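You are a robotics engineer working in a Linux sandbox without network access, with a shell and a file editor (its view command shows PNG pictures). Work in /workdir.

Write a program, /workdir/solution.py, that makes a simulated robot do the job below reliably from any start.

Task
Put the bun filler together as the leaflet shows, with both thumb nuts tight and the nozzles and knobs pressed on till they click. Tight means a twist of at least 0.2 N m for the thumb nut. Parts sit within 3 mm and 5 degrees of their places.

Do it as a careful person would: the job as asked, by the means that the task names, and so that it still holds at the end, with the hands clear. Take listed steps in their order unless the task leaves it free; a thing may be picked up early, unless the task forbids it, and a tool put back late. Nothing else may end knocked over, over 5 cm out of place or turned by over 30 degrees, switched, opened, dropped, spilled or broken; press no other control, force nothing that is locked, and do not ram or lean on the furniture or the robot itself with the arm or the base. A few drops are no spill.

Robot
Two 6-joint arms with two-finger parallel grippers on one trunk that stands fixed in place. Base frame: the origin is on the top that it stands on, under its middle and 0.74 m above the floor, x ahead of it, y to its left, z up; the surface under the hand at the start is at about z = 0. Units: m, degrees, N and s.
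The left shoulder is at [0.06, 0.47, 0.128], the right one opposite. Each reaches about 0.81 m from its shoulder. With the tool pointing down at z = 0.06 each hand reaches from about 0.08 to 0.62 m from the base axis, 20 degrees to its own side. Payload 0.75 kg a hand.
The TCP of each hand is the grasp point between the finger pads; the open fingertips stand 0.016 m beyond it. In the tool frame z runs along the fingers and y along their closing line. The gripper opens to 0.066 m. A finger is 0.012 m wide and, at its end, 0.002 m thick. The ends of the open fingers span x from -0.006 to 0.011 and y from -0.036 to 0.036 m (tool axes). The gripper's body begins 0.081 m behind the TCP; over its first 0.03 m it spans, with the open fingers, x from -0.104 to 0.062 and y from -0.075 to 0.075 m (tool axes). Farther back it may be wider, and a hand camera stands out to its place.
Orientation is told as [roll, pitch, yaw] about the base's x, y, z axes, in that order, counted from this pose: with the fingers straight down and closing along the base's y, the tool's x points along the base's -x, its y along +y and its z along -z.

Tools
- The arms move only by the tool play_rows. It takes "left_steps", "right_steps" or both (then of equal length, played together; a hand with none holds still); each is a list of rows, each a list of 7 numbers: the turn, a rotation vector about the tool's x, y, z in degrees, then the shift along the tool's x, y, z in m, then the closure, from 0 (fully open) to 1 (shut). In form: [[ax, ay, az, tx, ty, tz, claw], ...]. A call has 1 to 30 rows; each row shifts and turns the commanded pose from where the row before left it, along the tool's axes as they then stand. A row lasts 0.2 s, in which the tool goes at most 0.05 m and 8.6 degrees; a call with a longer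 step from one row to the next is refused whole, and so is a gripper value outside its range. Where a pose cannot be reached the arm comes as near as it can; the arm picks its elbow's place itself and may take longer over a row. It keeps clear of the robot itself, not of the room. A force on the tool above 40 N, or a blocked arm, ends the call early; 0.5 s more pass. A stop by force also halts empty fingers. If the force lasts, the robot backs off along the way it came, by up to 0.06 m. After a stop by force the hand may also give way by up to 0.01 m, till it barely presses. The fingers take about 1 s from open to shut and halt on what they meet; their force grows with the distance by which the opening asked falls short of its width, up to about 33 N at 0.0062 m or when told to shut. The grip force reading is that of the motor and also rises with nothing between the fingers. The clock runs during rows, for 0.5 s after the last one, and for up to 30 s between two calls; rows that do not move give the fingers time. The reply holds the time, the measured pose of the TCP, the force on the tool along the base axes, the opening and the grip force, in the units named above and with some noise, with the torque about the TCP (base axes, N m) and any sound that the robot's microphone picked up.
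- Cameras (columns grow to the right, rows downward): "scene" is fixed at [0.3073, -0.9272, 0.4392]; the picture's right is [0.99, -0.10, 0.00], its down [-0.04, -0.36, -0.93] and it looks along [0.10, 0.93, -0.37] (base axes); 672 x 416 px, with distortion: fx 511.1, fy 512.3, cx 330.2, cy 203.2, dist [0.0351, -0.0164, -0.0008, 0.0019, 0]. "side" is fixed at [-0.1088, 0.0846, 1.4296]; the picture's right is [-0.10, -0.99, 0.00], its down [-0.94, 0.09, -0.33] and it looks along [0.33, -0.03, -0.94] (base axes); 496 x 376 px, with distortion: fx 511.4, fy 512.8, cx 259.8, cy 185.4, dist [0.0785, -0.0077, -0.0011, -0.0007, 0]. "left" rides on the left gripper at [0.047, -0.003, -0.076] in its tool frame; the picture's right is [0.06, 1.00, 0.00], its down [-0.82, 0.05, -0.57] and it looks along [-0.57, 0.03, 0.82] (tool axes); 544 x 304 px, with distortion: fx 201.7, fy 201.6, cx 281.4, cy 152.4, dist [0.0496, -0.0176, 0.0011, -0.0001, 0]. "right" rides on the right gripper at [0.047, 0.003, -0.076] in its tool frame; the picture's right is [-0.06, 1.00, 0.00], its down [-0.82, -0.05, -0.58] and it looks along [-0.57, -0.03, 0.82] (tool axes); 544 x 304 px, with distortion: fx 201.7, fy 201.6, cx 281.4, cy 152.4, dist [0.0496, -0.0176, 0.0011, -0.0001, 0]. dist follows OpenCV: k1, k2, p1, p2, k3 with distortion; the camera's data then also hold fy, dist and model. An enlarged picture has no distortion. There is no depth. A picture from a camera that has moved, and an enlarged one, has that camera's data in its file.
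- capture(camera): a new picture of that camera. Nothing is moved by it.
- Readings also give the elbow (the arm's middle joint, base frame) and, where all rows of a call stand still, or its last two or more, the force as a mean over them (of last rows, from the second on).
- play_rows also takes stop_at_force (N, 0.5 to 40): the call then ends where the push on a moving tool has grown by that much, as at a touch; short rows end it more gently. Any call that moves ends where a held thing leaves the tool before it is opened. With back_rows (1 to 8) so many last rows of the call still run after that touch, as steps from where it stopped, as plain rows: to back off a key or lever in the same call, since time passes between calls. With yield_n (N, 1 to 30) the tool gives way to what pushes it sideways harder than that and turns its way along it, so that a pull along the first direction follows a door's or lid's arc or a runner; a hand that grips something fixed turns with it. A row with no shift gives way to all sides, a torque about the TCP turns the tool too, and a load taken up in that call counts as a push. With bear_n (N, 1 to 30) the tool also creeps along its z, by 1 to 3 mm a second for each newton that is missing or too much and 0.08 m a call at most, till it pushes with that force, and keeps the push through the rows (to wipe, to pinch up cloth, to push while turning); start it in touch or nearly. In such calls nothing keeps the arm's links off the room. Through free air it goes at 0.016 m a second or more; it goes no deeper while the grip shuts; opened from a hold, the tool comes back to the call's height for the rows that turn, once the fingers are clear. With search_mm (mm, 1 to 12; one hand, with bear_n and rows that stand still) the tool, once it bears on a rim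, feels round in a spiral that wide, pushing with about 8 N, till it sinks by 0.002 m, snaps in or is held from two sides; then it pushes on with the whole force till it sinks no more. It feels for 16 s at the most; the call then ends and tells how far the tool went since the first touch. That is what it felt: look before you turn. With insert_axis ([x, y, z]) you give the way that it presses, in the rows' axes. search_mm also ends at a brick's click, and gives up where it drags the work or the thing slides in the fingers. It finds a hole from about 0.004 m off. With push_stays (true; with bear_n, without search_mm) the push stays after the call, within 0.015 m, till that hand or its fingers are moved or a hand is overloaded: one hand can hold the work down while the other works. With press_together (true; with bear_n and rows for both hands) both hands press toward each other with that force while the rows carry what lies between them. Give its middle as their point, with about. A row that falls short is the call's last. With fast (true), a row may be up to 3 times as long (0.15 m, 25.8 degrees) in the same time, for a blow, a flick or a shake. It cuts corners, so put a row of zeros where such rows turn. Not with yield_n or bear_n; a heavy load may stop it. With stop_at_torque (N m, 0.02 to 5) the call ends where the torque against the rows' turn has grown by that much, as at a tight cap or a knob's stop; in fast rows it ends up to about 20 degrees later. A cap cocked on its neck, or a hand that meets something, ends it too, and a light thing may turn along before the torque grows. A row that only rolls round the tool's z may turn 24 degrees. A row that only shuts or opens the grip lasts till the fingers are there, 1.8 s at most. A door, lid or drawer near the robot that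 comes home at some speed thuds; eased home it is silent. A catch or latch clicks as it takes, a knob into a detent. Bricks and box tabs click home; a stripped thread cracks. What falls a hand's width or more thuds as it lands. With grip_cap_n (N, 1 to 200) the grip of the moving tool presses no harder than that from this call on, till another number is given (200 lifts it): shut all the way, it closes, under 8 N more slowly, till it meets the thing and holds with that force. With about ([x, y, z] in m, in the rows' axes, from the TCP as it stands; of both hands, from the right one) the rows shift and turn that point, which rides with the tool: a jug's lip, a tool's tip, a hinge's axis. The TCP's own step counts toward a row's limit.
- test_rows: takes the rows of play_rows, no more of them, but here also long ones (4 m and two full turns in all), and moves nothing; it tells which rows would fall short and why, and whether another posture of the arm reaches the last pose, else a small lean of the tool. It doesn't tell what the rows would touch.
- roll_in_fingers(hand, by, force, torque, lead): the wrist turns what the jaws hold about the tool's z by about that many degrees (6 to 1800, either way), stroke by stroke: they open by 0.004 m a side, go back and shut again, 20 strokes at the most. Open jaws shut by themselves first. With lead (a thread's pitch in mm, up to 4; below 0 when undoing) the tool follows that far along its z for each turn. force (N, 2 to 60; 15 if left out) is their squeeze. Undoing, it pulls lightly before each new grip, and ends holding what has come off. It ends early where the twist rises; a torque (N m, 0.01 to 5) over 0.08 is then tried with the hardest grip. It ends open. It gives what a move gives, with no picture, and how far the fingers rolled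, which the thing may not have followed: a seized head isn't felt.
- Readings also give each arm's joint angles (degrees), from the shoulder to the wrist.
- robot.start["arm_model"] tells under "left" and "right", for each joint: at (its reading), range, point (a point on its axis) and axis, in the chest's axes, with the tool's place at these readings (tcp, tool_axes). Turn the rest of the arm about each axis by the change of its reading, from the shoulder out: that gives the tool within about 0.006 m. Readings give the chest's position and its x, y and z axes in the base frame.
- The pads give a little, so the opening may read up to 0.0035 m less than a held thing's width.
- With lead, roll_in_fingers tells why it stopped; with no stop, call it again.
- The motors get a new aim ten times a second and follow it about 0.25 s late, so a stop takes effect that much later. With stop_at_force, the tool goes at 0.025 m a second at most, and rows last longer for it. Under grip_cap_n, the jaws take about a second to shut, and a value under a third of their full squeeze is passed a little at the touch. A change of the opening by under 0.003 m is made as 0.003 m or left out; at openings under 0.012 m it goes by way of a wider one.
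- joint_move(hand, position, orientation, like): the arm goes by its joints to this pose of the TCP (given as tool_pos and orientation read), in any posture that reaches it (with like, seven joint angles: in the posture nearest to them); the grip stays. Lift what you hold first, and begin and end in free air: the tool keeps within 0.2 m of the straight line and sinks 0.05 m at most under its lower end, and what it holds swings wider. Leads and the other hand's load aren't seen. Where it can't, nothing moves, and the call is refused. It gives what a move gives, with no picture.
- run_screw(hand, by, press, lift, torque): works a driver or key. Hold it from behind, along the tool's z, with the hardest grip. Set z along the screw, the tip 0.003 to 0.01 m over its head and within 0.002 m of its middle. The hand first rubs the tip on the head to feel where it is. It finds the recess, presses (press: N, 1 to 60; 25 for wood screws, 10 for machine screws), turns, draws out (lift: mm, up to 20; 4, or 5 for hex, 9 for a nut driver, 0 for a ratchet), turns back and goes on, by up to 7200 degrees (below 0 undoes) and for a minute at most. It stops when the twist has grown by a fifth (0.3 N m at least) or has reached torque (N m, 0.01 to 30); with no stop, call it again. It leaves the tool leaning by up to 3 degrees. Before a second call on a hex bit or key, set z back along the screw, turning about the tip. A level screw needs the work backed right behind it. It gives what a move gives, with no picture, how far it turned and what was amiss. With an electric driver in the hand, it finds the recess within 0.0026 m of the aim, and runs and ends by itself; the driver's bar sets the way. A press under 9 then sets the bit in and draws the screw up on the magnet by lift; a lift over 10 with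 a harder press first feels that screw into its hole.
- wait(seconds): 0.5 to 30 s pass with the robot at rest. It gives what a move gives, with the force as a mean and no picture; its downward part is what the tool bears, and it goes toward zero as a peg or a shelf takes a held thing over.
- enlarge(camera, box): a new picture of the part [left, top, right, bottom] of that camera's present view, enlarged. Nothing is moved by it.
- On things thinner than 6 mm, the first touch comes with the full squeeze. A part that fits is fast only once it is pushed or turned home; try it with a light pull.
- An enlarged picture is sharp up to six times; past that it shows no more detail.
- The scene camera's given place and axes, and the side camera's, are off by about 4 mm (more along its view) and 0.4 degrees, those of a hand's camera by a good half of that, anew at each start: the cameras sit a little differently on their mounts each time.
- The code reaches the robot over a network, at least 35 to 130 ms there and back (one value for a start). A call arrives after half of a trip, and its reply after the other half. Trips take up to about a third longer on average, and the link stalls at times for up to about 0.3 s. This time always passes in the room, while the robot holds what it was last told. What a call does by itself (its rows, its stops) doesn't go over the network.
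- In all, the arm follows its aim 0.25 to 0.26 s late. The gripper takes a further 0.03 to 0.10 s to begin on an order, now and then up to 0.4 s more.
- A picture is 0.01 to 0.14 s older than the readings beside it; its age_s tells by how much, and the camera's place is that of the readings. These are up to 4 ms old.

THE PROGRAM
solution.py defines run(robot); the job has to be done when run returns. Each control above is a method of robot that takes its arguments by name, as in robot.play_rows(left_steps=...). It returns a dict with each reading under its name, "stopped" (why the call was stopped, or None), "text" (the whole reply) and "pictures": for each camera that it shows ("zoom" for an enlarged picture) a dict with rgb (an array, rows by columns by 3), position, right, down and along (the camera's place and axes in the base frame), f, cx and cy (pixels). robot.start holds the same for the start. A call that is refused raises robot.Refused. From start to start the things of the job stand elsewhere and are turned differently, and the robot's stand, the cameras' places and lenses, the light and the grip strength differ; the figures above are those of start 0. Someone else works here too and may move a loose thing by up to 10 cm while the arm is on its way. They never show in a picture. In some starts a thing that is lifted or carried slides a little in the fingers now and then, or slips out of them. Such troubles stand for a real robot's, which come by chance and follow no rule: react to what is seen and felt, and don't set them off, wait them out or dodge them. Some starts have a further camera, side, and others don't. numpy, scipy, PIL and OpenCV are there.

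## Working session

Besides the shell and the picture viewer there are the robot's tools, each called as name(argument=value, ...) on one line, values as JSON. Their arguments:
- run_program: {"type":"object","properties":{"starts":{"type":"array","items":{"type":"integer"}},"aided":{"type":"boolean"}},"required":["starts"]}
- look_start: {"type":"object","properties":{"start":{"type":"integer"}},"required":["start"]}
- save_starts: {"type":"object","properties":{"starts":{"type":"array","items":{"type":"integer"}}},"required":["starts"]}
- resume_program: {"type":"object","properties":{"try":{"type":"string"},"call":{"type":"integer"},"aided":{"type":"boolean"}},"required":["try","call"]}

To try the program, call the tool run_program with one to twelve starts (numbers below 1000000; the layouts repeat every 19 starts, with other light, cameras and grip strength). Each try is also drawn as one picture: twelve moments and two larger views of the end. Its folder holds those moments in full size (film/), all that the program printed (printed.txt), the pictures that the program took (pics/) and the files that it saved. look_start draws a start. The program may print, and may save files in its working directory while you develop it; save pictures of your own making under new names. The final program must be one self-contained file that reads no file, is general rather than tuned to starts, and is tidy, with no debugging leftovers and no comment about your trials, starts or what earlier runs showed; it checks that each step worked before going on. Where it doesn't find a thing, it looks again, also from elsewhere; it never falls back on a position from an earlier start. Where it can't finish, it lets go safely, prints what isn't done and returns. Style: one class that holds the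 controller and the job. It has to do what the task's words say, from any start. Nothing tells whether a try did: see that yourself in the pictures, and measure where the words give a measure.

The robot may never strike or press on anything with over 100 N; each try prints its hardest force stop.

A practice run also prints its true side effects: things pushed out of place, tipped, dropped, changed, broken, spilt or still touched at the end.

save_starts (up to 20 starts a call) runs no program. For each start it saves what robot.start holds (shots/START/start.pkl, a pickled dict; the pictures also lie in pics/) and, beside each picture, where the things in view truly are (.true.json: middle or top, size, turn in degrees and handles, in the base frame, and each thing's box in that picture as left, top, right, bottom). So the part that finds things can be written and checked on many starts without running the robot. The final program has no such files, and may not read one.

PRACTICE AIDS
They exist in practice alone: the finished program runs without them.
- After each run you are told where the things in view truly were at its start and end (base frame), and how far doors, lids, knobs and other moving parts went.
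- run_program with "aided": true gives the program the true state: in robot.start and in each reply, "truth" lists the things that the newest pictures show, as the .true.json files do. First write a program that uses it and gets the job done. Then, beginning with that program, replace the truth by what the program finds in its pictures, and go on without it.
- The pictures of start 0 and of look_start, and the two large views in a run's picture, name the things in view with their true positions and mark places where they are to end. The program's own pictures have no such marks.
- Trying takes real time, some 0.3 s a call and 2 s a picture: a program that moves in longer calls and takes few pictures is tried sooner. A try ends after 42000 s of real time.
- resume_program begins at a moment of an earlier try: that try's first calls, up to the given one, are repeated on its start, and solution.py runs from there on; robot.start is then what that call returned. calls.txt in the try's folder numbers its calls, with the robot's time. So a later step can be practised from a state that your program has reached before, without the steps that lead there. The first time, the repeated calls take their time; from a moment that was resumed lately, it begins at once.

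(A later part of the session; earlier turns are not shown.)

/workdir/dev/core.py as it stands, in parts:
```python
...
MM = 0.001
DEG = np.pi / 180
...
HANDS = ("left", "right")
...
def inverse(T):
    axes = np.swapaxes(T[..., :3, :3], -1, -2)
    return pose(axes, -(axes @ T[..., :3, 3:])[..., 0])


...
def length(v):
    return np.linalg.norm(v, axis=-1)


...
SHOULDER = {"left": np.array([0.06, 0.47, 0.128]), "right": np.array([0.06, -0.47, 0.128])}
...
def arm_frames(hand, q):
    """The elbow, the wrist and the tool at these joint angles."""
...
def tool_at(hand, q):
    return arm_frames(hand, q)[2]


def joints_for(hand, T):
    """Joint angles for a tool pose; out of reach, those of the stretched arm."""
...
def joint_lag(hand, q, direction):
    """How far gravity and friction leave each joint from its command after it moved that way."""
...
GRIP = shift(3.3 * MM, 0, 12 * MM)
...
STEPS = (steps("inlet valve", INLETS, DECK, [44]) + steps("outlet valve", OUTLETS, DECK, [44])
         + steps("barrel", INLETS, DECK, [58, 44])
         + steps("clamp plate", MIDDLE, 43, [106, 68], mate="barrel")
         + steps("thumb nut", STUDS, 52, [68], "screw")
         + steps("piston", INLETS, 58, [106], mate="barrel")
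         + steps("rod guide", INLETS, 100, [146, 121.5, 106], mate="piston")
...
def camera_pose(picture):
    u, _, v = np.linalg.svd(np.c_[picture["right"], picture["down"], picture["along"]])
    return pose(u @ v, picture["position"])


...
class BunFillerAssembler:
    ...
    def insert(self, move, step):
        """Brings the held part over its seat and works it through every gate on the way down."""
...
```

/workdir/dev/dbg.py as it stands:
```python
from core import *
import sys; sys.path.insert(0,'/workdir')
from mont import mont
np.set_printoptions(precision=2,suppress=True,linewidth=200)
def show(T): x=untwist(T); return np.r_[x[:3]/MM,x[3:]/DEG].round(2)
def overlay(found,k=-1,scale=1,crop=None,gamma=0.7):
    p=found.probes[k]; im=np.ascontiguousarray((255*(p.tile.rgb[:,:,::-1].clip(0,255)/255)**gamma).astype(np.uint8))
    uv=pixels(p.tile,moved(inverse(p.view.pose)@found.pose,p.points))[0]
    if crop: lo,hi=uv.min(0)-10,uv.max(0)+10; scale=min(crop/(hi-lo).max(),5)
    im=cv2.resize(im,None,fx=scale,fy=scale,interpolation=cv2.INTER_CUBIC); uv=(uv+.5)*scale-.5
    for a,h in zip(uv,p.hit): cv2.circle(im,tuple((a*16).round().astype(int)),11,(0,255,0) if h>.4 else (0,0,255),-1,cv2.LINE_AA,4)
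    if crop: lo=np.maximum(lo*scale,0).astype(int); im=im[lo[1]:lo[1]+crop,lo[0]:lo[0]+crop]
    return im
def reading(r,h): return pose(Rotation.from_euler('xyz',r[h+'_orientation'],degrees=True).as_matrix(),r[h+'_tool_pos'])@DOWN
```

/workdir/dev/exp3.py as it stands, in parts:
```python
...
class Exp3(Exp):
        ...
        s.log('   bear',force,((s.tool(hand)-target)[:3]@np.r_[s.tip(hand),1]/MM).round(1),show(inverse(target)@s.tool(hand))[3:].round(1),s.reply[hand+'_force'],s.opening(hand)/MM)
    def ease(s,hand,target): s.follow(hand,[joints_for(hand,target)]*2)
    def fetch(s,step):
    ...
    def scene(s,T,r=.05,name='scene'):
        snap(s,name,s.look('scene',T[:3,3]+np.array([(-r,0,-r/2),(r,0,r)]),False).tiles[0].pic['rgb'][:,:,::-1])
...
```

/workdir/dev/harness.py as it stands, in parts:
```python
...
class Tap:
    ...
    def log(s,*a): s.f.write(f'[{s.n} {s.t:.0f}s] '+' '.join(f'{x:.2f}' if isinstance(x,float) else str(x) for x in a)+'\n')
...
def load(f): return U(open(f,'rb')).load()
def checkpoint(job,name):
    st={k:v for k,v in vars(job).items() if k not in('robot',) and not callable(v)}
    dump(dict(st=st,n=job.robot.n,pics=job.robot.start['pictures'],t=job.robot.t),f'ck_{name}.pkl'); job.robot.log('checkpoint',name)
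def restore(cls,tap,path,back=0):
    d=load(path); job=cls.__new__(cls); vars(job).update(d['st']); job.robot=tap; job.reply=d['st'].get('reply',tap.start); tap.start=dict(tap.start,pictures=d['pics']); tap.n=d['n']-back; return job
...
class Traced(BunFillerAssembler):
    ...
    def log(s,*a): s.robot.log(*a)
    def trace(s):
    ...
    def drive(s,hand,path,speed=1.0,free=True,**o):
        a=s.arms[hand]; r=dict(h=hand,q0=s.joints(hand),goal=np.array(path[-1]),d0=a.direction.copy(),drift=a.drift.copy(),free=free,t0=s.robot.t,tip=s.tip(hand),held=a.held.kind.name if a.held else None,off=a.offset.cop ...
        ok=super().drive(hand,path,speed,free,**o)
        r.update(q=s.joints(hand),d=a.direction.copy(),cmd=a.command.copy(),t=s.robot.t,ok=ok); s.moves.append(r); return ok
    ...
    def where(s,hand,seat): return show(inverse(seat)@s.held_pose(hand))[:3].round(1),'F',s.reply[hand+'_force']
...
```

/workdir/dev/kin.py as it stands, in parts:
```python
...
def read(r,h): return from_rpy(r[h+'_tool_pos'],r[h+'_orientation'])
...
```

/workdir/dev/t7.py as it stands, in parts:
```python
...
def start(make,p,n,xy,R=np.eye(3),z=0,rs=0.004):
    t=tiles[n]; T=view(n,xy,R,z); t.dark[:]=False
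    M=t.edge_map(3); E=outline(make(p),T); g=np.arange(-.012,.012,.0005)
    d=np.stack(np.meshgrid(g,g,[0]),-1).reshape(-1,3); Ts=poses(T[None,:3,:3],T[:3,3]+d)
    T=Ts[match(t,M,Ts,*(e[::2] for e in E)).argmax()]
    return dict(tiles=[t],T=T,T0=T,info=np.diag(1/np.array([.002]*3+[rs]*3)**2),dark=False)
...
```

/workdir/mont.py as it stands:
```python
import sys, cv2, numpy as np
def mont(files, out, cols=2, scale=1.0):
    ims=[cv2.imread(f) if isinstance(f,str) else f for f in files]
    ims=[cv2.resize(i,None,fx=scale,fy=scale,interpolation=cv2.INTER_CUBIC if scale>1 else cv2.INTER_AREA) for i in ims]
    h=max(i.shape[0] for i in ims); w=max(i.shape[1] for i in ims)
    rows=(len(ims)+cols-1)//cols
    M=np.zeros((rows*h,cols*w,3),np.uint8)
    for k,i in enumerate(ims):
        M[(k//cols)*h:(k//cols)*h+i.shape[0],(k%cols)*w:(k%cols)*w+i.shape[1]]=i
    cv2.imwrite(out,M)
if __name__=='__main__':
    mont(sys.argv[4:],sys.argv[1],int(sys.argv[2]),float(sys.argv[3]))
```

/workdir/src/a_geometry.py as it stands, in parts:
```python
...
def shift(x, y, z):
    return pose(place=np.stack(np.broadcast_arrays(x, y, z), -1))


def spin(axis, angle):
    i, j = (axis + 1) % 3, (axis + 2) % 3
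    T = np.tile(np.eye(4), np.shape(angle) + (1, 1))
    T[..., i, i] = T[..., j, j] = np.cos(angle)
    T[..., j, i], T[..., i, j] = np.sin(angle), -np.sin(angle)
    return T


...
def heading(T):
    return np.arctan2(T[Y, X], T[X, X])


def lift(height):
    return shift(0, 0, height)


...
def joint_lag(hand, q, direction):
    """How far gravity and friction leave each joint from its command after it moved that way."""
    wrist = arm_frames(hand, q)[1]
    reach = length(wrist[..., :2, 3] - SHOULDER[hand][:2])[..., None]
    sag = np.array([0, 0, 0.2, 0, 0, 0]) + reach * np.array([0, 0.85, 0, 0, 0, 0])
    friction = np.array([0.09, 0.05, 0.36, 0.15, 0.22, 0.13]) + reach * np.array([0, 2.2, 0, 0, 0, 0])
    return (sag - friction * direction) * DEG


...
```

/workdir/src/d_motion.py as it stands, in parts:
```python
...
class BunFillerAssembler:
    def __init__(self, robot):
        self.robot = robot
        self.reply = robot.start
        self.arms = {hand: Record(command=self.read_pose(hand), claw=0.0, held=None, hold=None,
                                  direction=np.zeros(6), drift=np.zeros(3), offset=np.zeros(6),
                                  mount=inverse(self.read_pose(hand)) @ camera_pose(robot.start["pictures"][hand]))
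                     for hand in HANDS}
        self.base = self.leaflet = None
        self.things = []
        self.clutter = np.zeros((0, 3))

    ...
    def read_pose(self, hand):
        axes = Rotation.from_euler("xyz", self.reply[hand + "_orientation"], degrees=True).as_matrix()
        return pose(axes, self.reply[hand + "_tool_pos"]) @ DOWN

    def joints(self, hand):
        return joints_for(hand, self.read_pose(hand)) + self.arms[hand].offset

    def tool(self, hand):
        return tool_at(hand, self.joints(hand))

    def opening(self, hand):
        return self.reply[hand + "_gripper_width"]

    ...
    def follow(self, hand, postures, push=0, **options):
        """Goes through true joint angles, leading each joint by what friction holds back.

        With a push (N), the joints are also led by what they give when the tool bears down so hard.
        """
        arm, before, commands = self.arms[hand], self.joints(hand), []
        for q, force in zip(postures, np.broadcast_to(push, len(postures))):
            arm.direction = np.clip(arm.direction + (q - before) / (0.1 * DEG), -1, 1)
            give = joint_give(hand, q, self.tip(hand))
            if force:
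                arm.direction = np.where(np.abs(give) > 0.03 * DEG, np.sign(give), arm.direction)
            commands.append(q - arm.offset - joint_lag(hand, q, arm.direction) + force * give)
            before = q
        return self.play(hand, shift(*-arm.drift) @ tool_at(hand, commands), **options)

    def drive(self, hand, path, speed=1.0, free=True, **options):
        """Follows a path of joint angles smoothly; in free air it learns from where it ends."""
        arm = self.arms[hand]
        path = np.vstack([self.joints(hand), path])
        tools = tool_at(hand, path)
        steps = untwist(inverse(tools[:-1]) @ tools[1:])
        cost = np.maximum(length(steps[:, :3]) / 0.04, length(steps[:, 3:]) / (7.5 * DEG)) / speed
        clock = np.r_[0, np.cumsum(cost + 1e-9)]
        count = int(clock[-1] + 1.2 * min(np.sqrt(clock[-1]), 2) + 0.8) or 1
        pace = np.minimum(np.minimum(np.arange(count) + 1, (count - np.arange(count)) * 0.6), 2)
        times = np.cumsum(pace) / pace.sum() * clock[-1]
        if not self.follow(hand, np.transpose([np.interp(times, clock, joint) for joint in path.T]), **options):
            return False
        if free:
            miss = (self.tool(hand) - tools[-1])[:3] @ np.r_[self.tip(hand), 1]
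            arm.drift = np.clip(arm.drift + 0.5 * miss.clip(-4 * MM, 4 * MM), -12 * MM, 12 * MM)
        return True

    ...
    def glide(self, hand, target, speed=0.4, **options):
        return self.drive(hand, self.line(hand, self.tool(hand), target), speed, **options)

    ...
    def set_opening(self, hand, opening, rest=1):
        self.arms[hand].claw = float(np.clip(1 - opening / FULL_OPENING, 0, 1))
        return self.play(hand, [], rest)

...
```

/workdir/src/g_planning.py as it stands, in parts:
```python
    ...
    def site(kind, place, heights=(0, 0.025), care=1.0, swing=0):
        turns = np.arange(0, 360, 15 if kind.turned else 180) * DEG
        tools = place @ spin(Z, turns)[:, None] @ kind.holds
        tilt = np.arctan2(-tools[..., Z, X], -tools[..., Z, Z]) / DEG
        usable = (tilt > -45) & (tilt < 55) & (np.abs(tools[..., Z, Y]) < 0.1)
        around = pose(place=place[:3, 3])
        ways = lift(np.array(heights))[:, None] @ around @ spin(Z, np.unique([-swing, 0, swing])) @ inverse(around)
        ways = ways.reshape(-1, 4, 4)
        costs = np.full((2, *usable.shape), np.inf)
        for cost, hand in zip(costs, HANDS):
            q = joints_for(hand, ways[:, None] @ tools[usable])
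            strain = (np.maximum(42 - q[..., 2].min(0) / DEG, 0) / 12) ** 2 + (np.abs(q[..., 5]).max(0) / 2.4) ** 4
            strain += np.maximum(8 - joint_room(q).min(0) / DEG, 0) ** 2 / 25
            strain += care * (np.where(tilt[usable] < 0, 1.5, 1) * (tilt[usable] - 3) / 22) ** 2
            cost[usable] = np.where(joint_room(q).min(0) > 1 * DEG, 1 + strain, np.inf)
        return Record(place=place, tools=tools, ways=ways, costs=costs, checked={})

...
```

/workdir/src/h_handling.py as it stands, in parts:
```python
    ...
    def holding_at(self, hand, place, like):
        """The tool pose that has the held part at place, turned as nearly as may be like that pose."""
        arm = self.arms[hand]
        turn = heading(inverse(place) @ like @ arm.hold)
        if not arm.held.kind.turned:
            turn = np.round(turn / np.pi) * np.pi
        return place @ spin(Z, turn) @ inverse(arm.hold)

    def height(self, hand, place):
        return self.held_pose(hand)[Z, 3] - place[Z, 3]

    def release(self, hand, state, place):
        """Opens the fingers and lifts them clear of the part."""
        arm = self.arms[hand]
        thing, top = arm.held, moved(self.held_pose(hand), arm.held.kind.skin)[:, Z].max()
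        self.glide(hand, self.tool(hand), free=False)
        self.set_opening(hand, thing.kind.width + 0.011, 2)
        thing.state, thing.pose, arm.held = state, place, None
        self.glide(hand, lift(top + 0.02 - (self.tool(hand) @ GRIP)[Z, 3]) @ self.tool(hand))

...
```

View /workdir/v/a.png

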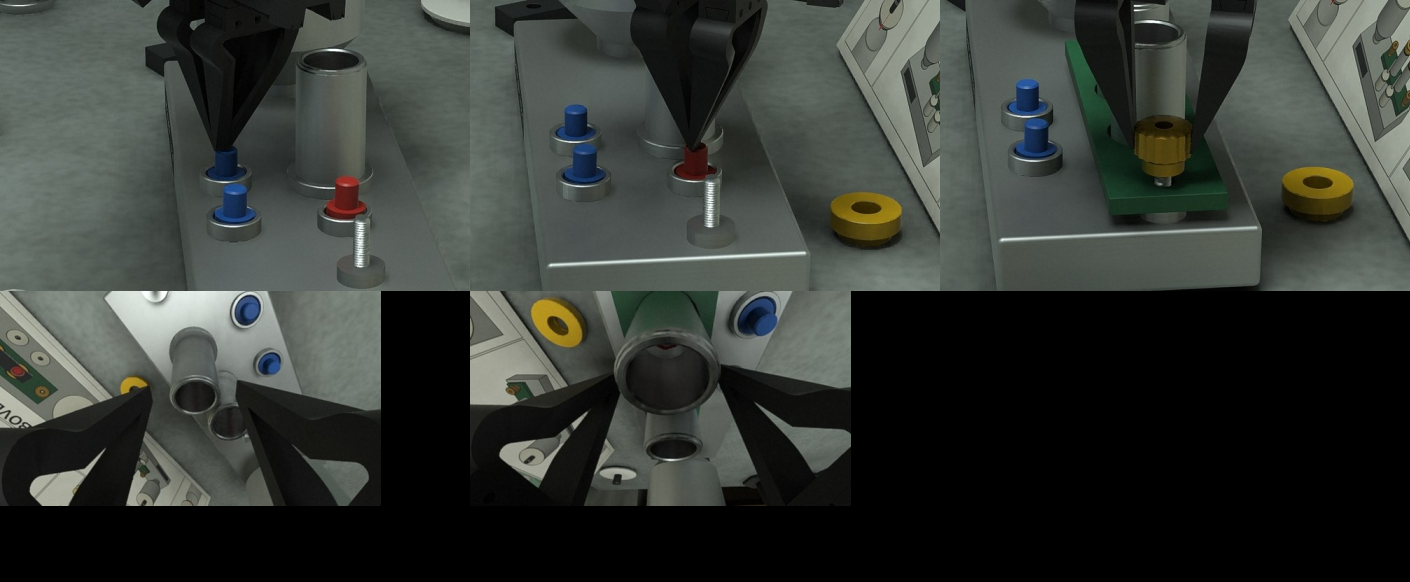

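```bash
cd /workdir; ls runs/021_start0/film runs/021_start0/dbg | grep -E "png|0355|0368"; python mont.py v/a.png 2 1 runs/021_start0/dbg/0355_measure_seat_seek.jpg runs/021_start0/dbg/0368_measure_seat_seek.jpg runs/021_start0/dbg/0355_measure_hold_fit.jpg runs/021_start0/dbg/0368_measure_hold_fit.jpg; python - <<'EOF'
import cv2,glob
fs=sorted(glob.glob('/workdir/runs/021_start0/film/*.png')); ims=[cv2.imread(f)[60:260,240:440] for f in fs[6:10]]
import sys; sys.path.insert(0,'/workdir')
from mont import mont
mont(ims,'/workdir/v/b.png',4,1.6)
EOF
```

```text
0355_measure_hold_fit.jpg
0355_measure_hold_seek.jpg
0355_measure_seat_fit.jpg
0355_measure_seat_seek.jpg
0368_measure_hold_fit.jpg
0368_measure_hold_seek.jpg
0368_measure_seat_fit.jpg
0368_measure_seat_seek.jpg
00_346s.png
01_366s.png
02_366s.png
03_385s.png
04_409s.png
05_435s.png
06_435s.png
07_458s.png
08_483s.png
09_509s.png
10_509s.png
11_536s.png
```

View /workdir/v/a.png

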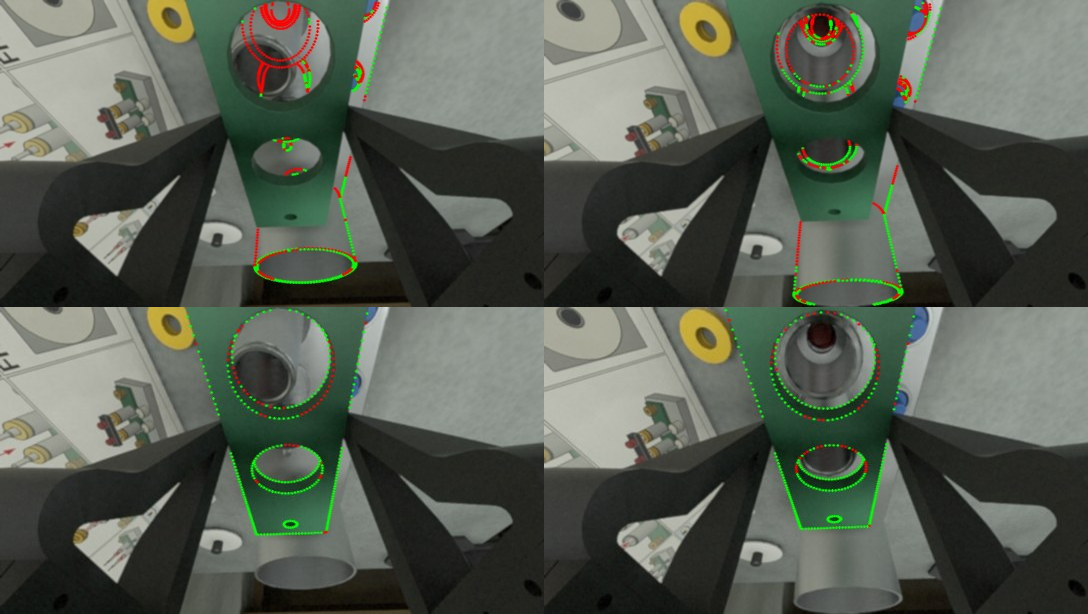

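View /workdir/v/b.png

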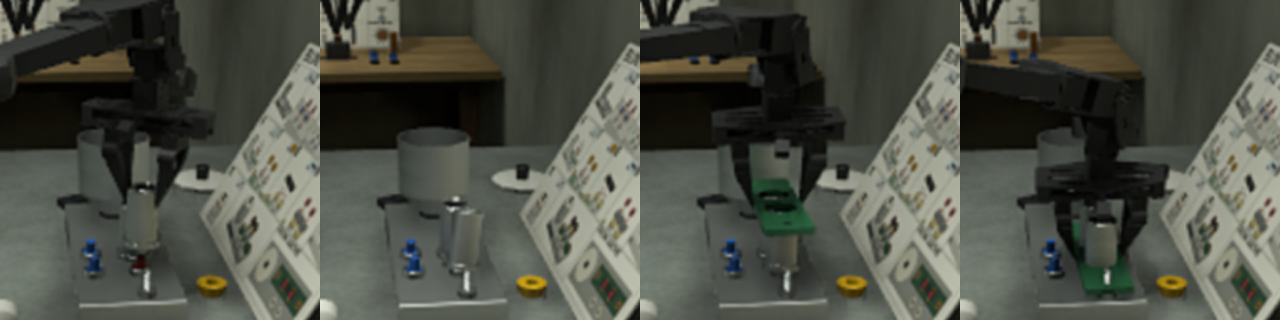

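```bash
cd /workdir; python mont.py v/a.png 1 1.5 runs/021_start0/dbg/0343_done.jpg; python - <<'EOF'
import sys; sys.path.insert(0,'/workdir/dev')
from harness import *
d=load('/workdir/runs/021_start0/ck_6.pkl')['st']; B=d['base']; seat=B@STEPS[5].seat
for m in d['moves']:
    if 436<m['t']<458:
        f=lambda q:show(inverse(seat)@tool_at(m['h'],q)@GRIP)[:3]
        print(round(m['t'],1),m['h'],f(m['q0']),f(m['goal']),f(m['q']),m['free'],(m['drift']/MM).round(1))
EOF
grep -A14 -E "^--- (338|339|340|341|342) " runs/021_start0/texts.txt | grep -E "^---|right_(tool_pos|force|gripper_w|orient)" | tr '\n' ' ' | sed 's/---/\n/g'
```

```text
436.9 right [-2.16  1.95 92.63] [-0.62 -0.06 79.45] [-1.94  1.88 74.01] True [-0.3 -0.7 -6.2]
438.1 right [-1.94  1.88 74.01] [-0.62 -0.06 79.45] [-1.14  1.36 75.5 ] True [ 0.2 -0.6 -8.2]
439.3 right [-1.14  1.36 75.5 ] [-0.62 -0.06 79.45] [-1.77  0.35 76.41] True [  0.5  -0.8 -10.2]
440.5 right [-1.77  0.35 76.41] [-0.62 -0.06 69.45] [-1.31  0.03 69.3 ] False [  0.3  -0.8 -11.7]
441.7 right [-1.31  0.03 69.3 ] [-0.62 -0.06 65.45] [-1.05 -0.27 65.5 ] True [  0.3  -0.8 -11.7]
442.9 right [-1.05 -0.27 65.5 ] [-0.62 -0.06 55.45] [-1.43  0.29 57.8 ] False [ -0.3  -1.  -11.7]
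444.1 right [-1.43  0.29 57.8 ] [-0.62 -0.06 50.45] [-1.37  0.11 54.41] False [ -0.3  -1.  -11.7]
447.6 right [-1.75  1.03 58.52] [-1.75  1.03 58.52] [-3.14  2.62 75.95] False [ -0.3  -1.  -11.7]
450.2 right [-3.44  3.04 77.86] [-3.44  3.04 96.72] [ -4.78   4.43 102.39] True [ -0.3  -1.  -11.7]
454.9 right [ -4.82   4.73 102.38] [-159.41 -251.9    13.  ] [-157.66 -250.88   13.94] True [ 0.4 -0.4 -9.7]
456.8 right [-157.66 -250.88   13.94] [-158.41 -250.6   -17.39] [-157.3  -250.92  -16.74] True [ 0.9 -1.2 -9.2]

 338 play_rows {'right_steps': 4} right_tool_pos: [0.4261, -0.0807, 0.0988] right_orientation: [-2.5, 4.3, 63.1] right_force: [0.0, 1.4, 10.2] 
 339 play_rows {'right_steps': 3} right_tool_pos: [0.4269, -0.0801, 0.1033] right_orientation: [-2.5, 4.2, 63.2] right_force: [-1.6, -2.5, -6.6] 
 340 play_rows {'right_steps': 2} right_tool_pos: [0.4284, -0.0787, 0.1207] right_orientation: [-2.6, 3.6, 63.0] right_force: [-9.1, -10.0, -6.6] right_gripper_width: 0.0355 
 341 play_rows {'right_steps': 2} right_tool_pos: [0.4288, -0.0784, 0.1226] right_orientation: [-2.6, 3.5, 63.0] right_force: [-7.1, -8.3, -4.5] 
 342 play_rows {'right_steps': 4} right_tool_pos: [0.4301, -0.0767, 0.1471] right_orientation: [-2.4, 4.1, 62.7] right_force: [-12.1, -13.9, -5.0] right_gripper_width: 0.0475 
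```

View /workdir/v/a.png

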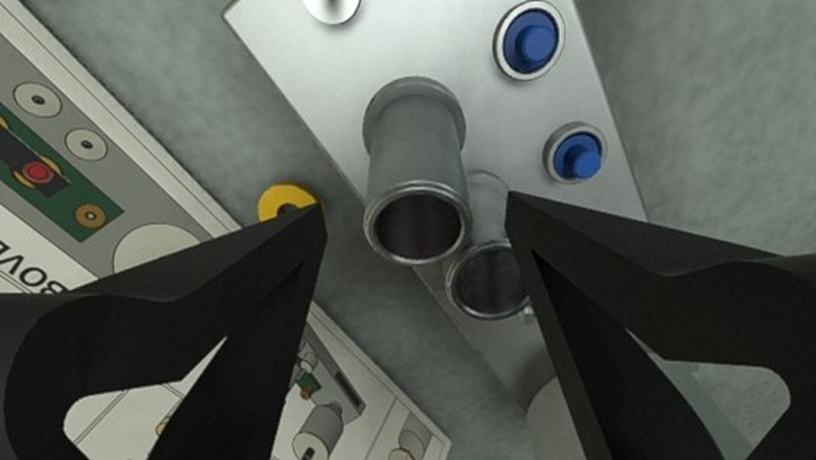

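```bash
cd /workdir; python - <<'EOF'
import sys; sys.path.insert(0,'/workdir/dev')
from harness import *
d=load('/workdir/runs/021_start0/ck_nut.pkl')['st']
for m in d['moves']:
    if 420<m['t']<458 or 463<m['t']<480:
        h=m['h']; qc=joints_for(h,m['cmd'])+m['off']
        print(round(m['t'],1),m['held'] and m['held'][:3],'want',((m['goal']-m['q0'])/DEG)[[1,2,4]].round(1),'got',((m['q']-m['q0'])/DEG)[[1,2,4]].round(1),'lag',((m['q']-qc)/DEG)[[1,2,4]],'dir',m['d'][[1,2,4]].round(1),'model',(joint_lag(h,m['q'],m['d'])/DEG)[[1,2,4]])
EOF
```

```text
420.4 None want [-71.7  68.2   1.7] got [-71.3  67.1   2.8] lag [ 1.   -0.3   0.17] dir [-1.  1.  1.] model [ 0.81 -0.16 -0.22]
423.6 None want [ 33.6  -9.2 -24.8] got [ 33.9  -9.2 -24.5] lag [0.04 0.35 0.31] dir [ 1. -1. -1.] model [-0.61  0.56  0.22]
425.6 None want [ 2.1  3.1 -5.8] got [ 2.4  2.9 -5.1] lag [-0.04 -0.4   0.53] dir [ 1.  1. -1.] model [-0.62 -0.16  0.22]
426.5 None want [-0.2  0.2 -0.7] got [-0.1  0.2 -0.2] lag [ 1.66 -0.03  0.21] dir [-1.  1. -1.] model [ 1.33 -0.16  0.22]
428.2 None want [ 2.   2.5 -4.9] got [ 2.2  2.  -4. ] lag [-0.21 -0.37  0.59] dir [ 1.  1. -1.] model [-0.62 -0.16  0.22]
430.8 bar want [-1.9 -2.3  4.2] got [-0.9 -2.6  4.7] lag [ 2.35  0.66 -0.15] dir [-1. -1.  1.] model [ 1.34  0.56 -0.22]
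434.9 bar want [ 24.  -51.9  27.3] got [ 26.4 -55.5  29.6] lag [ 0.79 -0.72  0.98] dir [ 1. -1. -1.] model [-0.79  0.56  0.22]
436.9 bar want [-2.8  7.6 -6. ] got [-0.3  4.1 -3.5] lag [ 3.88 -1.85  1.26] dir [-1.  1. -1.] model [ 1.72 -0.16  0.22]
438.1 bar want [-2.6  3.6 -2.5] got [-0.3  0.3  0. ] lag [ 3.66 -1.35  0.97] dir [-1.  1. -1.] model [ 1.72 -0.16  0.22]
439.3 bar want [-2.2  3.3 -2.6] got [-0.2  0.1 -0. ] lag [ 3.42 -0.72  0.49] dir [-1.  1. -1.] model [ 1.72 -0.16  0.22]
440.5 bar want [-2.1  5.2 -4.5] got [-0.2  1.7 -1.4] lag [ 3.38 -0.9   0.81] dir [-1.  1. -1.] model [ 1.72 -0.16  0.22]
441.7 bar want [-2.   4.2 -3.8] got [-0.3  1.2 -1. ] lag [ 3.16 -0.53  0.57] dir [-1.  1. -1.] model [ 1.72 -0.16  0.22]
442.9 bar want [-1.6  4.8 -4.6] got [-0.1  1.7 -1.9] lag [ 2.88 -0.49  0.49] dir [-1.  1. -1.] model [ 1.71 -0.16  0.22]
444.1 bar want [-1.4  3.9 -3.6] got [-0.1  0.9 -0.9] lag [ 2.72 -0.51  0.57] dir [-1.  1. -1.] model [ 1.71 -0.16  0.22]
447.6 bar want [-0.  0. -0.] got [ 0.  -3.4  2.8] lag [ 1.35 -0.63  0.45] dir [-1.  1. -1.] model [ 1.71 -0.16  0.22]
450.2 None want [ 0.6 -4.7  4.1] got [ 2.8 -9.8  7.7] lag [ 0.25 -0.17  0.11] dir [ 1. -1.  1.] model [-0.79  0.56 -0.22]
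454.9 None want [ -7.   30.5 -35.1] got [ -6.9  29.9 -34. ] lag [-0.11  0.32 -0.19] dir [ 1.  1. -1.] model [-0.76 -0.16  0.22]
456.8 None want [ 1.5  3.5 -5.7] got [ 2.   2.4 -4.1] lag [ 0.14 -0.2   0.38] dir [ 1.  1. -1.] model [-0.76 -0.16  0.22]
466.2 cla want [ -3.6 -13.7  17.8] got [ -1.8 -18.   20.9] lag [ 2.5  -1.46  0.89] dir [-0.7  1.  -1. ] model [ 1.36 -0.16  0.22]
468.6 cla want [-1.5  7.2 -6. ] got [-0.8  5.3 -4.4] lag [ 2.39 -0.53  0.36] dir [-1.  1. -1.] model [ 1.68 -0.16  0.22]
469.6 cla want [-0.7  1.9 -1.6] got [-0.3  0.5 -0.5] lag [ 2.21 -0.44  0.23] dir [-1.  1. -1.] model [ 1.67 -0.16  0.22]
470.5 cla want [-0.4  1.3 -1.1] got [ 0.1 -0.2  0.2] lag [ 2.37 -0.98  0.74] dir [-1.  1. -1.] model [ 1.67 -0.16  0.22]
471.9 cla want [-0.5  3.2 -3.2] got [-0.9  1.6 -1.9] lag [ 1.51 -1.52  1.  ] dir [-1.  1. -1.] model [ 1.66 -0.16  0.22]
476.3 cla want [-0.2 -1.   1.2] got [ 0.1 -2.4  2.2] lag [ 2.22 -0.36  0.22] dir [-1. -1.  1.] model [ 1.67  0.56 -0.22]
477.5 cla want [-0.4  3.3 -2.9] got [ 0.   1.8 -1.9] lag [ 2.32 -1.28  0.74] dir [-1.  1. -1.] model [ 1.67 -0.16  0.22]
478.4 cla want [-0.4  1.4 -1.1] got [-0.1  0.6 -0.3] lag [ 2.36 -1.39  0.9 ] dir [-1.  1. -1.] model [ 1.67 -0.16  0.22]
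479.8 cla want [-0.2  2.7 -2.6] got [-1.   1.9 -2. ] lag [ 1.34 -1.55  1.02] dir [-1.  1. -1.] model [ 1.66 -0.16  0.22]
```

```bash
cd /workdir; cat dev/plot.py | head -30; cat > dev/t26.py <<'EOF'
from harness import *
d=load('/workdir/runs/021_start0/ck_nut.pkl')['st']
rows=[]
for m in d['moves']:
    h=m['h']; qc=joints_for(h,m['cmd'])+m['off']; lag=(m['q']-qc)/DEG; got=(m['q']-m['q0'])/DEG
    if not m['ok'] or not m['free']: continue
    w=arm_frames(h,m['q'])[1]; reach=length(w[:2,3]-SHOULDER[h][:2])
    mod=joint_lag(h,m['q'],m['d'])/DEG
    rows.append((reach,m['d'][1],got[1],lag[1],lag[2],m['d'][2],got[2],m['q'][2]/DEG,m['held'] or '-',m['t']-m['t0'],lag[4],m['d'][4],mod))
for dr in (1,-1):
    print('dir',dr)
    for r in sorted(r[:12] for r in rows if r[1]==dr and r[2]*dr>0.6):
        e=r[4]-(0.2-0.36*r[5])
        print(f'{r[0]:.2f} moved {r[2]:.1f} lag {r[3]:.2f} corr {r[3]+e/2:.2f} | el {r[4]:.2f} d{r[5]:.0f} q{r[7]:.0f} {r[8][:5]}')
EOF
cd dev; python t26.py
```

```text
import numpy as np, cv2
COL=[(200,0,0),(0,0,220),(0,150,0),(0,140,220),(150,0,150),(90,90,90),(150,150,0),(0,0,0)]
def panel(series,title='',w=600,h=260,ylim=None,line=True):
    im=np.full((h,w,3),255,np.uint8)
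    xs=np.concatenate([np.asarray(s[0],float) for s in series]); ys=np.concatenate([np.asarray(s[1],float) for s in series])
    x0,x1=xs.min(),xs.max(); y0,y1=ylim or (ys.min(),ys.max())
    if x1==x0: x1+=1
    if y1==y0: y1+=1
    P=lambda x,y:(int(45+(x-x0)/(x1-x0)*(w-55)),int(h-20-(y-y0)/(y1-y0)*(h-40)))
    def ticks(a,b):
        s=10**np.floor(np.log10((b-a)/3)); s*=1 if (b-a)/s<7 else (2 if (b-a)/s<14 else 5)
        return np.arange(np.ceil(a/s),np.floor(b/s)+1)*s
    for y in ticks(y0,y1):
        cv2.line(im,P(x0,y),P(x1,y),(220,220,220) if abs(y)>1e-9 else (150,150,150)); cv2.putText(im,f'{y:.3g}',(2,P(x0,y)[1]+4),0,0.38,(0,0,0))
    for x in ticks(x0,x1):
        cv2.line(im,P(x,y0),P(x,y1),(230,230,230)); cv2.putText(im,f'{x:.3g}',(P(x,y0)[0]-8,h-5),0,0.38,(0,0,0))
    for k,s in enumerate(series):
        pts=[P(x,y) for x,y in zip(s[0],s[1])]
        if line: cv2.polylines(im,[np.array(pts)],False,COL[k%8],1,cv2.LINE_AA)
        for p in pts: cv2.circle(im,p,2,COL[k%8],-1)
    cv2.putText(im,title,(50,13),0,0.45,(0,0,0))
    return im
def grid(ps,out,cols=2):
    while len(ps)%cols: ps.append(np.full_like(ps[0],255))
    cv2.imwrite(out,np.vstack([np.hstack(ps[i:i+cols]) for i in range(0,len(ps),cols)]))
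dir 1
0.20 moved 2.9 lag -1.32 corr -1.20 | el 0.07 d1 q142 -
0.20 moved 3.4 lag -1.00 corr -0.99 | el -0.14 d1 q144 -
0.20 moved 4.4 lag -1.00 corr -1.03 | el -0.23 d1 q145 -
0.20 moved 3.2 lag -0.94 corr -1.04 | el -0.37 d1 q140 -
0.20 moved 2.9 lag -0.17 corr -0.34 | el -0.50 d1 q140 -
0.20 moved 3.4 lag -0.14 corr -0.33 | el -0.53 d1 q144 -
0.29 moved 2.1 lag -0.89 corr -0.81 | el 0.00 d1 q131 -
0.29 moved 2.9 lag -0.93 corr -0.87 | el -0.03 d1 q129 -
0.38 moved 1.3 lag -0.10 corr -0.31 | el -0.56 d1 q111 -
0.38 moved 3.1 lag 0.17 corr -0.15 | el -0.81 d1 q109 -
0.42 moved 2.6 lag -0.71 corr -0.72 | el -0.17 d1 q100 -
0.42 moved 2.0 lag -0.68 corr -0.70 | el -0.21 d1 q99 -
0.42 moved 35.5 lag -0.64 corr -0.63 | el 0.57 d-1 q93 -
0.42 moved 1.5 lag -0.52 corr -0.60 | el -0.31 d1 q101 -
0.42 moved 33.9 lag 0.04 corr -0.07 | el 0.35 d-1 q93 -
0.42 moved 2.0 lag -0.67 corr -0.81 | el -0.45 d1 q96 -
0.42 moved 2.4 lag -0.04 corr -0.16 | el -0.40 d1 q96 -
0.42 moved 2.2 lag -0.21 corr -0.32 | el -0.37 d1 q98 -
0.47 moved 1.4 lag -1.08 corr -0.76 | el 0.47 d1 q83 inlet
0.50 moved 17.5 lag 0.20 corr -0.05 | el -0.67 d1 q68 thumb
0.50 moved 1.8 lag 0.48 corr -0.04 | el -1.20 d1 q68 thumb
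0.51 moved 1.1 lag -0.60 corr -0.81 | el -0.58 d1 q70 outle
0.51 moved 0.8 lag -0.73 corr -0.75 | el -0.20 d1 q74 -
0.51 moved 2.0 lag -0.44 corr -0.49 | el -0.25 d1 q73 -
0.53 moved 2.0 lag 0.14 corr 0.12 | el -0.20 d1 q66 -
0.53 moved 1.1 lag 0.28 corr 0.08 | el -0.57 d1 q67 -
0.54 moved 23.9 lag -1.30 corr -0.18 | el 2.09 d1 q48 barre
0.54 moved 44.0 lag -0.55 corr -0.66 | el -0.39 d1 q53 inlet
0.55 moved 1.0 lag -0.68 corr -0.72 | el -0.25 d1 q54 inlet
0.55 moved 26.4 lag 0.79 corr 0.15 | el -0.72 d-1 q40 barre
0.55 moved 24.8 lag -0.04 corr -0.64 | el -1.35 d1 q49 outle
0.55 moved 2.8 lag 0.25 corr -0.12 | el -0.17 d-1 q35 -
0.55 moved 66.1 lag 0.19 corr 0.06 | el 0.30 d-1 q42 barre
0.56 moved 0.8 lag -0.51 corr -0.72 | el -0.58 d1 q55 -
0.56 moved 0.8 lag -0.36 corr -0.68 | el -0.81 d1 q53 -
0.56 moved 4.6 lag -0.13 corr -0.78 | el -0.73 d-1 q49 -
0.56 moved 2.7 lag -0.40 corr -0.51 | el 0.35 d-1 q32 -
0.56 moved 71.4 lag -0.28 corr -0.35 | el 0.43 d-1 q45 barre
0.57 moved 72.6 lag 0.51 corr 0.66 | el 0.86 d-1 q41 barre
0.57 moved 2.1 lag 0.22 corr 0.49 | el 1.09 d-1 q35 -
dir -1
0.20 moved -3.9 lag 0.12 corr 0.29 | el 0.91 d-1 q142 barre
0.20 moved -3.7 lag 0.34 corr 0.53 | el 0.94 d-1 q143 barre
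0.20 moved -3.2 lag 0.42 corr 0.39 | el -0.22 d1 q138 -
0.20 moved -5.1 lag 0.84 corr 0.75 | el -0.33 d1 q136 -
0.21 moved -2.6 lag 1.29 corr 1.17 | el 0.31 d-1 q141 barre
0.24 moved -69.4 lag 0.43 corr 0.43 | el -0.15 d1 q103 -
0.24 moved -52.4 lag 0.41 corr 0.54 | el 0.10 d1 q103 -
0.25 moved -71.3 lag 1.00 corr 0.93 | el -0.30 d1 q102 -
0.25 moved -60.8 lag 1.66 corr 1.29 | el -0.91 d1 q102 -
0.29 moved -3.4 lag 0.88 corr 0.90 | el 0.59 d-1 q129 inlet
0.29 moved -42.6 lag 1.06 corr 1.21 | el 0.13 d1 q127 -
0.38 moved -2.3 lag 1.96 corr 1.88 | el 0.41 d-1 q109 thumb
0.41 moved -1.9 lag 1.54 corr 1.75 | el 0.98 d-1 q98 barre
0.42 moved -2.1 lag 1.70 corr 1.72 | el 0.60 d-1 q100 outle
0.42 moved -0.9 lag 2.35 corr 2.40 | el 0.66 d-1 q95 barre
0.47 moved -1.7 lag 1.69 corr 1.69 | el 0.57 d-1 q81 -
0.50 moved -1.7 lag 1.63 corr 1.69 | el 0.68 d-1 q70 -
0.51 moved -1.4 lag 2.07 corr 1.79 | el -0.00 d-1 q71 outle
0.53 moved -1.7 lag 2.78 corr 2.42 | el -0.88 d1 q57 clamp
0.53 moved -0.9 lag 2.52 corr 2.76 | el 1.05 d-1 q64 clamp
0.53 moved -0.8 lag 2.39 corr 2.20 | el -0.53 d1 q51 clamp
0.54 moved -1.1 lag 1.83 corr 1.82 | el 0.55 d-1 q52 -
0.55 moved -0.7 lag 2.19 corr 1.92 | el 0.02 d-1 q50 -
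0.55 moved -1.5 lag 1.85 corr 1.80 | el 0.46 d-1 q53 inlet
```

```bash
cd /workdir/dev; cat > t27.py <<'EOF'
from harness import *
for n in range(19):
    st=pickle.load(open(f'/workdir/shots/{n}/start.pkl','rb')); o=[]
    for h in HANDS:
        T=reading(st,h); q=joints_for(h,T); w=arm_frames(h,q)[1]; r=length(w[:2,3]-SHOULDER[h][:2])
        o+=[st[h+'_orientation'],round(r,2),round((q[1]+q[2]+q[4])/DEG-180,2)]
    print(n,*o)
EOF
python t27.py
```

```text
0 [0.6, 0.4, -0.1] 0.41 0.72 [-0.6, 0.2, 0.0] 0.45 0.62
1 [0.4, 0.3, -0.1] 0.37 0.5 [-0.5, 0.3, 0.0] 0.46 0.58
2 [0.7, 0.4, -0.1] 0.46 0.8 [-0.3, 0.3, 0.2] 0.37 0.42
3 [0.4, 0.4, -0.1] 0.39 0.56 [-0.6, 0.4, 0.1] 0.51 0.72
4 [0.3, 0.3, -0.1] 0.26 0.42 [-0.1, 0.6, 0.0] 0.34 0.6
5 [0.5, 0.5, 0.0] 0.41 0.7 [-0.6, 0.5, 0.0] 0.44 0.78
6 [0.4, 0.4, -0.1] 0.33 0.56 [-0.6, 0.5, 0.1] 0.47 0.78
7 [0.4, 0.4, -0.2] 0.34 0.54 [-0.7, 0.5, 0.1] 0.49 0.86
8 [0.5, 0.4, -0.1] 0.44 0.63 [-0.5, 0.4, 0.1] 0.42 0.64
9 [0.2, 0.5, 0.0] 0.36 0.54 [-0.7, 0.5, 0.1] 0.52 0.86
10 [0.3, 0.6, 0.0] 0.38 0.67 [-0.9, 0.4, 0.1] 0.52 0.98
11 [0.5, 0.4, -0.1] 0.37 0.64 [-0.6, 0.4, 0.0] 0.45 0.72
12 [0.5, 0.4, 0.0] 0.45 0.64 [-0.4, 0.4, 0.1] 0.38 0.56
13 [0.5, 0.4, -0.1] 0.37 0.64 [-0.7, 0.3, 0.1] 0.44 0.76
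14 [0.5, 0.4, -0.1] 0.41 0.64 [-0.6, 0.4, 0.1] 0.49 0.72
15 [0.7, 0.4, -0.1] 0.45 0.81 [-0.5, 0.4, -0.1] 0.44 0.64
16 [0.4, 0.4, -0.1] 0.43 0.56 [-0.6, 0.3, 0.0] 0.41 0.65
17 [0.5, 0.4, 0.0] 0.4 0.64 [-0.7, 0.4, 0.0] 0.46 0.8
18 [0.6, 0.4, -0.1] 0.43 0.72 [-0.7, 0.3, -0.1] 0.44 0.74
```

```bash
cd /workdir; python - <<'EOF'
p='src/a_geometry.py'; s=open(p).read()
s=s.replace('''    sag = np.array([0, 0, 0.2, 0, 0, 0]) + reach * np.array([0, 0.85, 0, 0, 0, 0])
    friction = np.array([0.09, 0.05, 0.36, 0.15, 0.22, 0.13]) + reach * np.array([0, 2.2, 0, 0, 0, 0])''','''    sag = np.array([0, 0, 0.15, 0, 0, 0]) + reach * np.array([0, 2.1, 0, 0, 0, 0])
    friction = np.array([0.09, 0.3, 0.36, 0.15, 0.22, 0.13]) + reach * np.array([0, 1.65, 0, 0, 0, 0])''')
open(p,'w').write(s)
p='src/d_motion.py'; s=open(p).read()
s=s.replace('''        self.arms = {hand: Record(command=self.read_pose(hand), claw=0.0, held=None, hold=None,
                                  direction=np.zeros(6), drift=np.zeros(3), offset=np.zeros(6),
                                  mount=inverse(self.read_pose(hand)) @ camera_pose(robot.start["pictures"][hand]))
                     for hand in HANDS}
''','''        self.arms = {}
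        for hand in HANDS:
            q = joints_for(hand, self.read_pose(hand))
            self.arms[hand] = Record(command=tool_at(hand, q - 0.7 * joint_lag(hand, q, 0)), claw=0.0,
                                     mount=inverse(self.read_pose(hand)) @ camera_pose(robot.start["pictures"][hand]),
                                     offset=np.zeros(6), direction=np.zeros(6), droop=np.zeros(6),
                                     drift=np.zeros(2), held=None, hold=None)
''')
s=s.replace("commands.append(q - arm.offset - joint_lag(hand, q, arm.direction) + force * give)","commands.append(q - arm.offset - arm.droop - joint_lag(hand, q, arm.direction) + force * give)")
s=s.replace("shift(*-arm.drift) @ tool_at","shift(*-arm.drift, 0) @ tool_at")
s=s.replace('''            arm.drift = np.clip(arm.drift + 0.5 * miss.clip(-4 * MM, 4 * MM), -12 * MM, 12 * MM)
''','''            lever = max(length((tools[-1, :3, 3] - SHOULDER[hand])[:2]), 0.35)
            arm.drift = np.clip(arm.drift + 0.5 * miss[:2].clip(-4 * MM, 4 * MM), -8 * MM, 8 * MM)
            arm.droop[1] = np.clip(arm.droop[1] - 0.6 * miss[Z].clip(-6 * MM, 6 * MM) / lever, -1 * DEG, 1.2 * DEG)
''')
open(p,'w').write(s)
p='src/g_planning.py'; s=open(p).read()
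s=s.replace("(np.maximum(42 - q[..., 2].min(0) / DEG, 0) / 12) ** 2","(np.maximum(60 - q[..., 2].min(0) / DEG, 0) / 18) ** 2")
open(p,'w').write(s)
p='src/h_handling.py'; s=open(p).read()
s=s.replace("        self.glide(hand, self.tool(hand), free=False)\n","")
open(p,'w').write(s)
p='dev/harness.py'; s=open(p).read()
s=s.replace("drift=a.drift.copy(),","drift=a.drift.copy(),droop=a.droop[1],")
open(p,'w').write(s)
p='dev/exp3.py'; s=open(p).read()
s=s.replace("s.follow(hand,[joints_for(hand,target)]*2)","s.follow(hand,[joints_for(hand,target)]*2,push=.5)")
open(p,'w').write(s)
EOF
bash src/build.sh
cat > solution.py <<'EOF'
import sys; sys.path.insert(0,'/workdir/dev')
from exp3 import *
def run(robot):
    tap=Tap(robot); s=restore(Exp3,tap,"/workdir/runs/021_start0/ck_nut.pkl",0); s.trace()
    for a in s.arms.values(): a.drift=np.zeros(2); a.droop=np.zeros(6)
    try:
        m,seat=s.m,s.seat; hand=m.hand; arm=s.arms[hand]; s.reply=tap.wait(seconds=.5)
        s.log('start',*s.where(hand,seat),s.joints(hand)/DEG); s.scene(seat)
        home=s.holding_at(hand,seat,m.put); rel=inverse(seat)@home
        at=lambda z,a: seat@lift(z)@spin(Z,a)@rel
        def st(tag): s.log(tag,*s.where(hand,seat),'yaw',round(heading(inverse(seat)@s.tool(hand)@inverse(rel))/DEG,1),'T',s.reply[hand+'_torque'],s.opening(hand)/MM)
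        z=s.height(hand,seat); s.follow(hand,joints_for(hand,at(z,0))[None],push=3); st('bear')
        a0=0
        for k in range(14):
            for a1 in np.linspace(a0,-60,4 if k<3 or k>6 else 2)[1:]:
                ok=s.follow(hand,joints_for(hand,at(z,np.linspace(a0,a1,int(abs(a1-a0)/8)+2)[1:]*DEG)),push=3,stop_at_torque=0.3); a0=a1; st(f'turn {k} {ok}')
                if not ok: break
            if not ok: break
            z=s.height(hand,seat)
            s.set_opening(hand,.037); s.follow(hand,joints_for(hand,at(z,np.linspace(-60,60,16)*DEG))); a0=60; s.set_opening(hand,0); st('  regrip')
            if k%4==0: s.scene(seat)
        s.scene(seat); checkpoint(s,'n2')
    except Exception: tap.log(traceback.format_exc())
EOF
```

```text
(no output)
```

resume_program(try="021_start0", call=405)

```text
start 0: the program ran to its end; ended at 706 s after 84 calls; force stops 0; side effects: none; picture: runs/022_start0/film.png
truly, at the start (base frame, m): filler base middle [0.404, 0.005, 0.076], turned -90.0 degrees; inlet valve middle [0.282, 0.111, 0.011], turned -2.0 degrees; outlet valve middle [0.475, -0.188, 0.011], turned 172.0 degrees; pump barrel middle [0.193, 0.233, 0.035], turned -137.0 degrees; piston middle [0.638, -0.284, 0.044], turned 81.0 degrees; rod guide middle [0.47, -0.263, 0.008], turned 119.0 degrees; inlet valve middle [0.323, -0.285, 0.011], turned 68.0 degrees; outlet valve middle [0.444, -0.332, 0.011], turned -169.0 degrees; pump barrel middle [0.245, 0.395, 0.035], turned -36.0 degrees; piston middle [0.156, -0.262, 0.044], turned -156.0 degrees; rod guide middle [0.513, -0.074, 0.008], turned -97.0 degrees; clamp plate middle [0.17, 0.075, 0.005], turned 67.0 degrees; push bar middle [0.381, 0.266, 0.007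], turned -153.0 degrees; hopper lid middle [0.585, 0.338, 0.018], turned 109.0 degrees; thumb nut middle [0.34, -0.228, 0.011], turned 26.0 degrees; nozzle middle [0.169, -0.168, 0.018], turned 114.0 degrees
truly, at the end (base frame, m): filler base middle [0.404, 0.005, 0.076], turned -90.0 degrees; outlet valve middle [0.366, -0.083, 0.049], turned 125.0 degrees; pump barrel middle [0.422, -0.028, 0.071], turned -135.0 degrees; piston middle [0.638, -0.284, 0.044], turned 81.0 degrees; rod guide middle [0.47, -0.263, 0.008], turned 119.0 degrees; outlet valve middle [0.366, -0.028, 0.047], turned -139.0 degrees; pump barrel middle [0.422, -0.082, 0.071], turned -108.0 degrees; piston middle [0.156, -0.262, 0.044], turned -156.0 degrees; rod guide middle [0.513, -0.074, 0.008], turned -97.0 degrees; clamp plate middle [0.421, -0.056, 0.048], turned 91.0 degrees; push bar middle [0.381, 0.266, 0.007], turned -153.0 degrees; hopper lid middle [0.585, 0.338, 0.018], turned 109.0 degrees; thumb nut middle [0.422, -0.14, 0.066], turned -54.0 degrees; nozzle middle [0.169, -0.168, 0.018], turned 114.0 degrees; thumb nut middle [0.102, -0.231, 0.011], turned 148.0 degrees; nozzle middle [0.258, -0.169, 0.018], turned -89.0 degrees
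```

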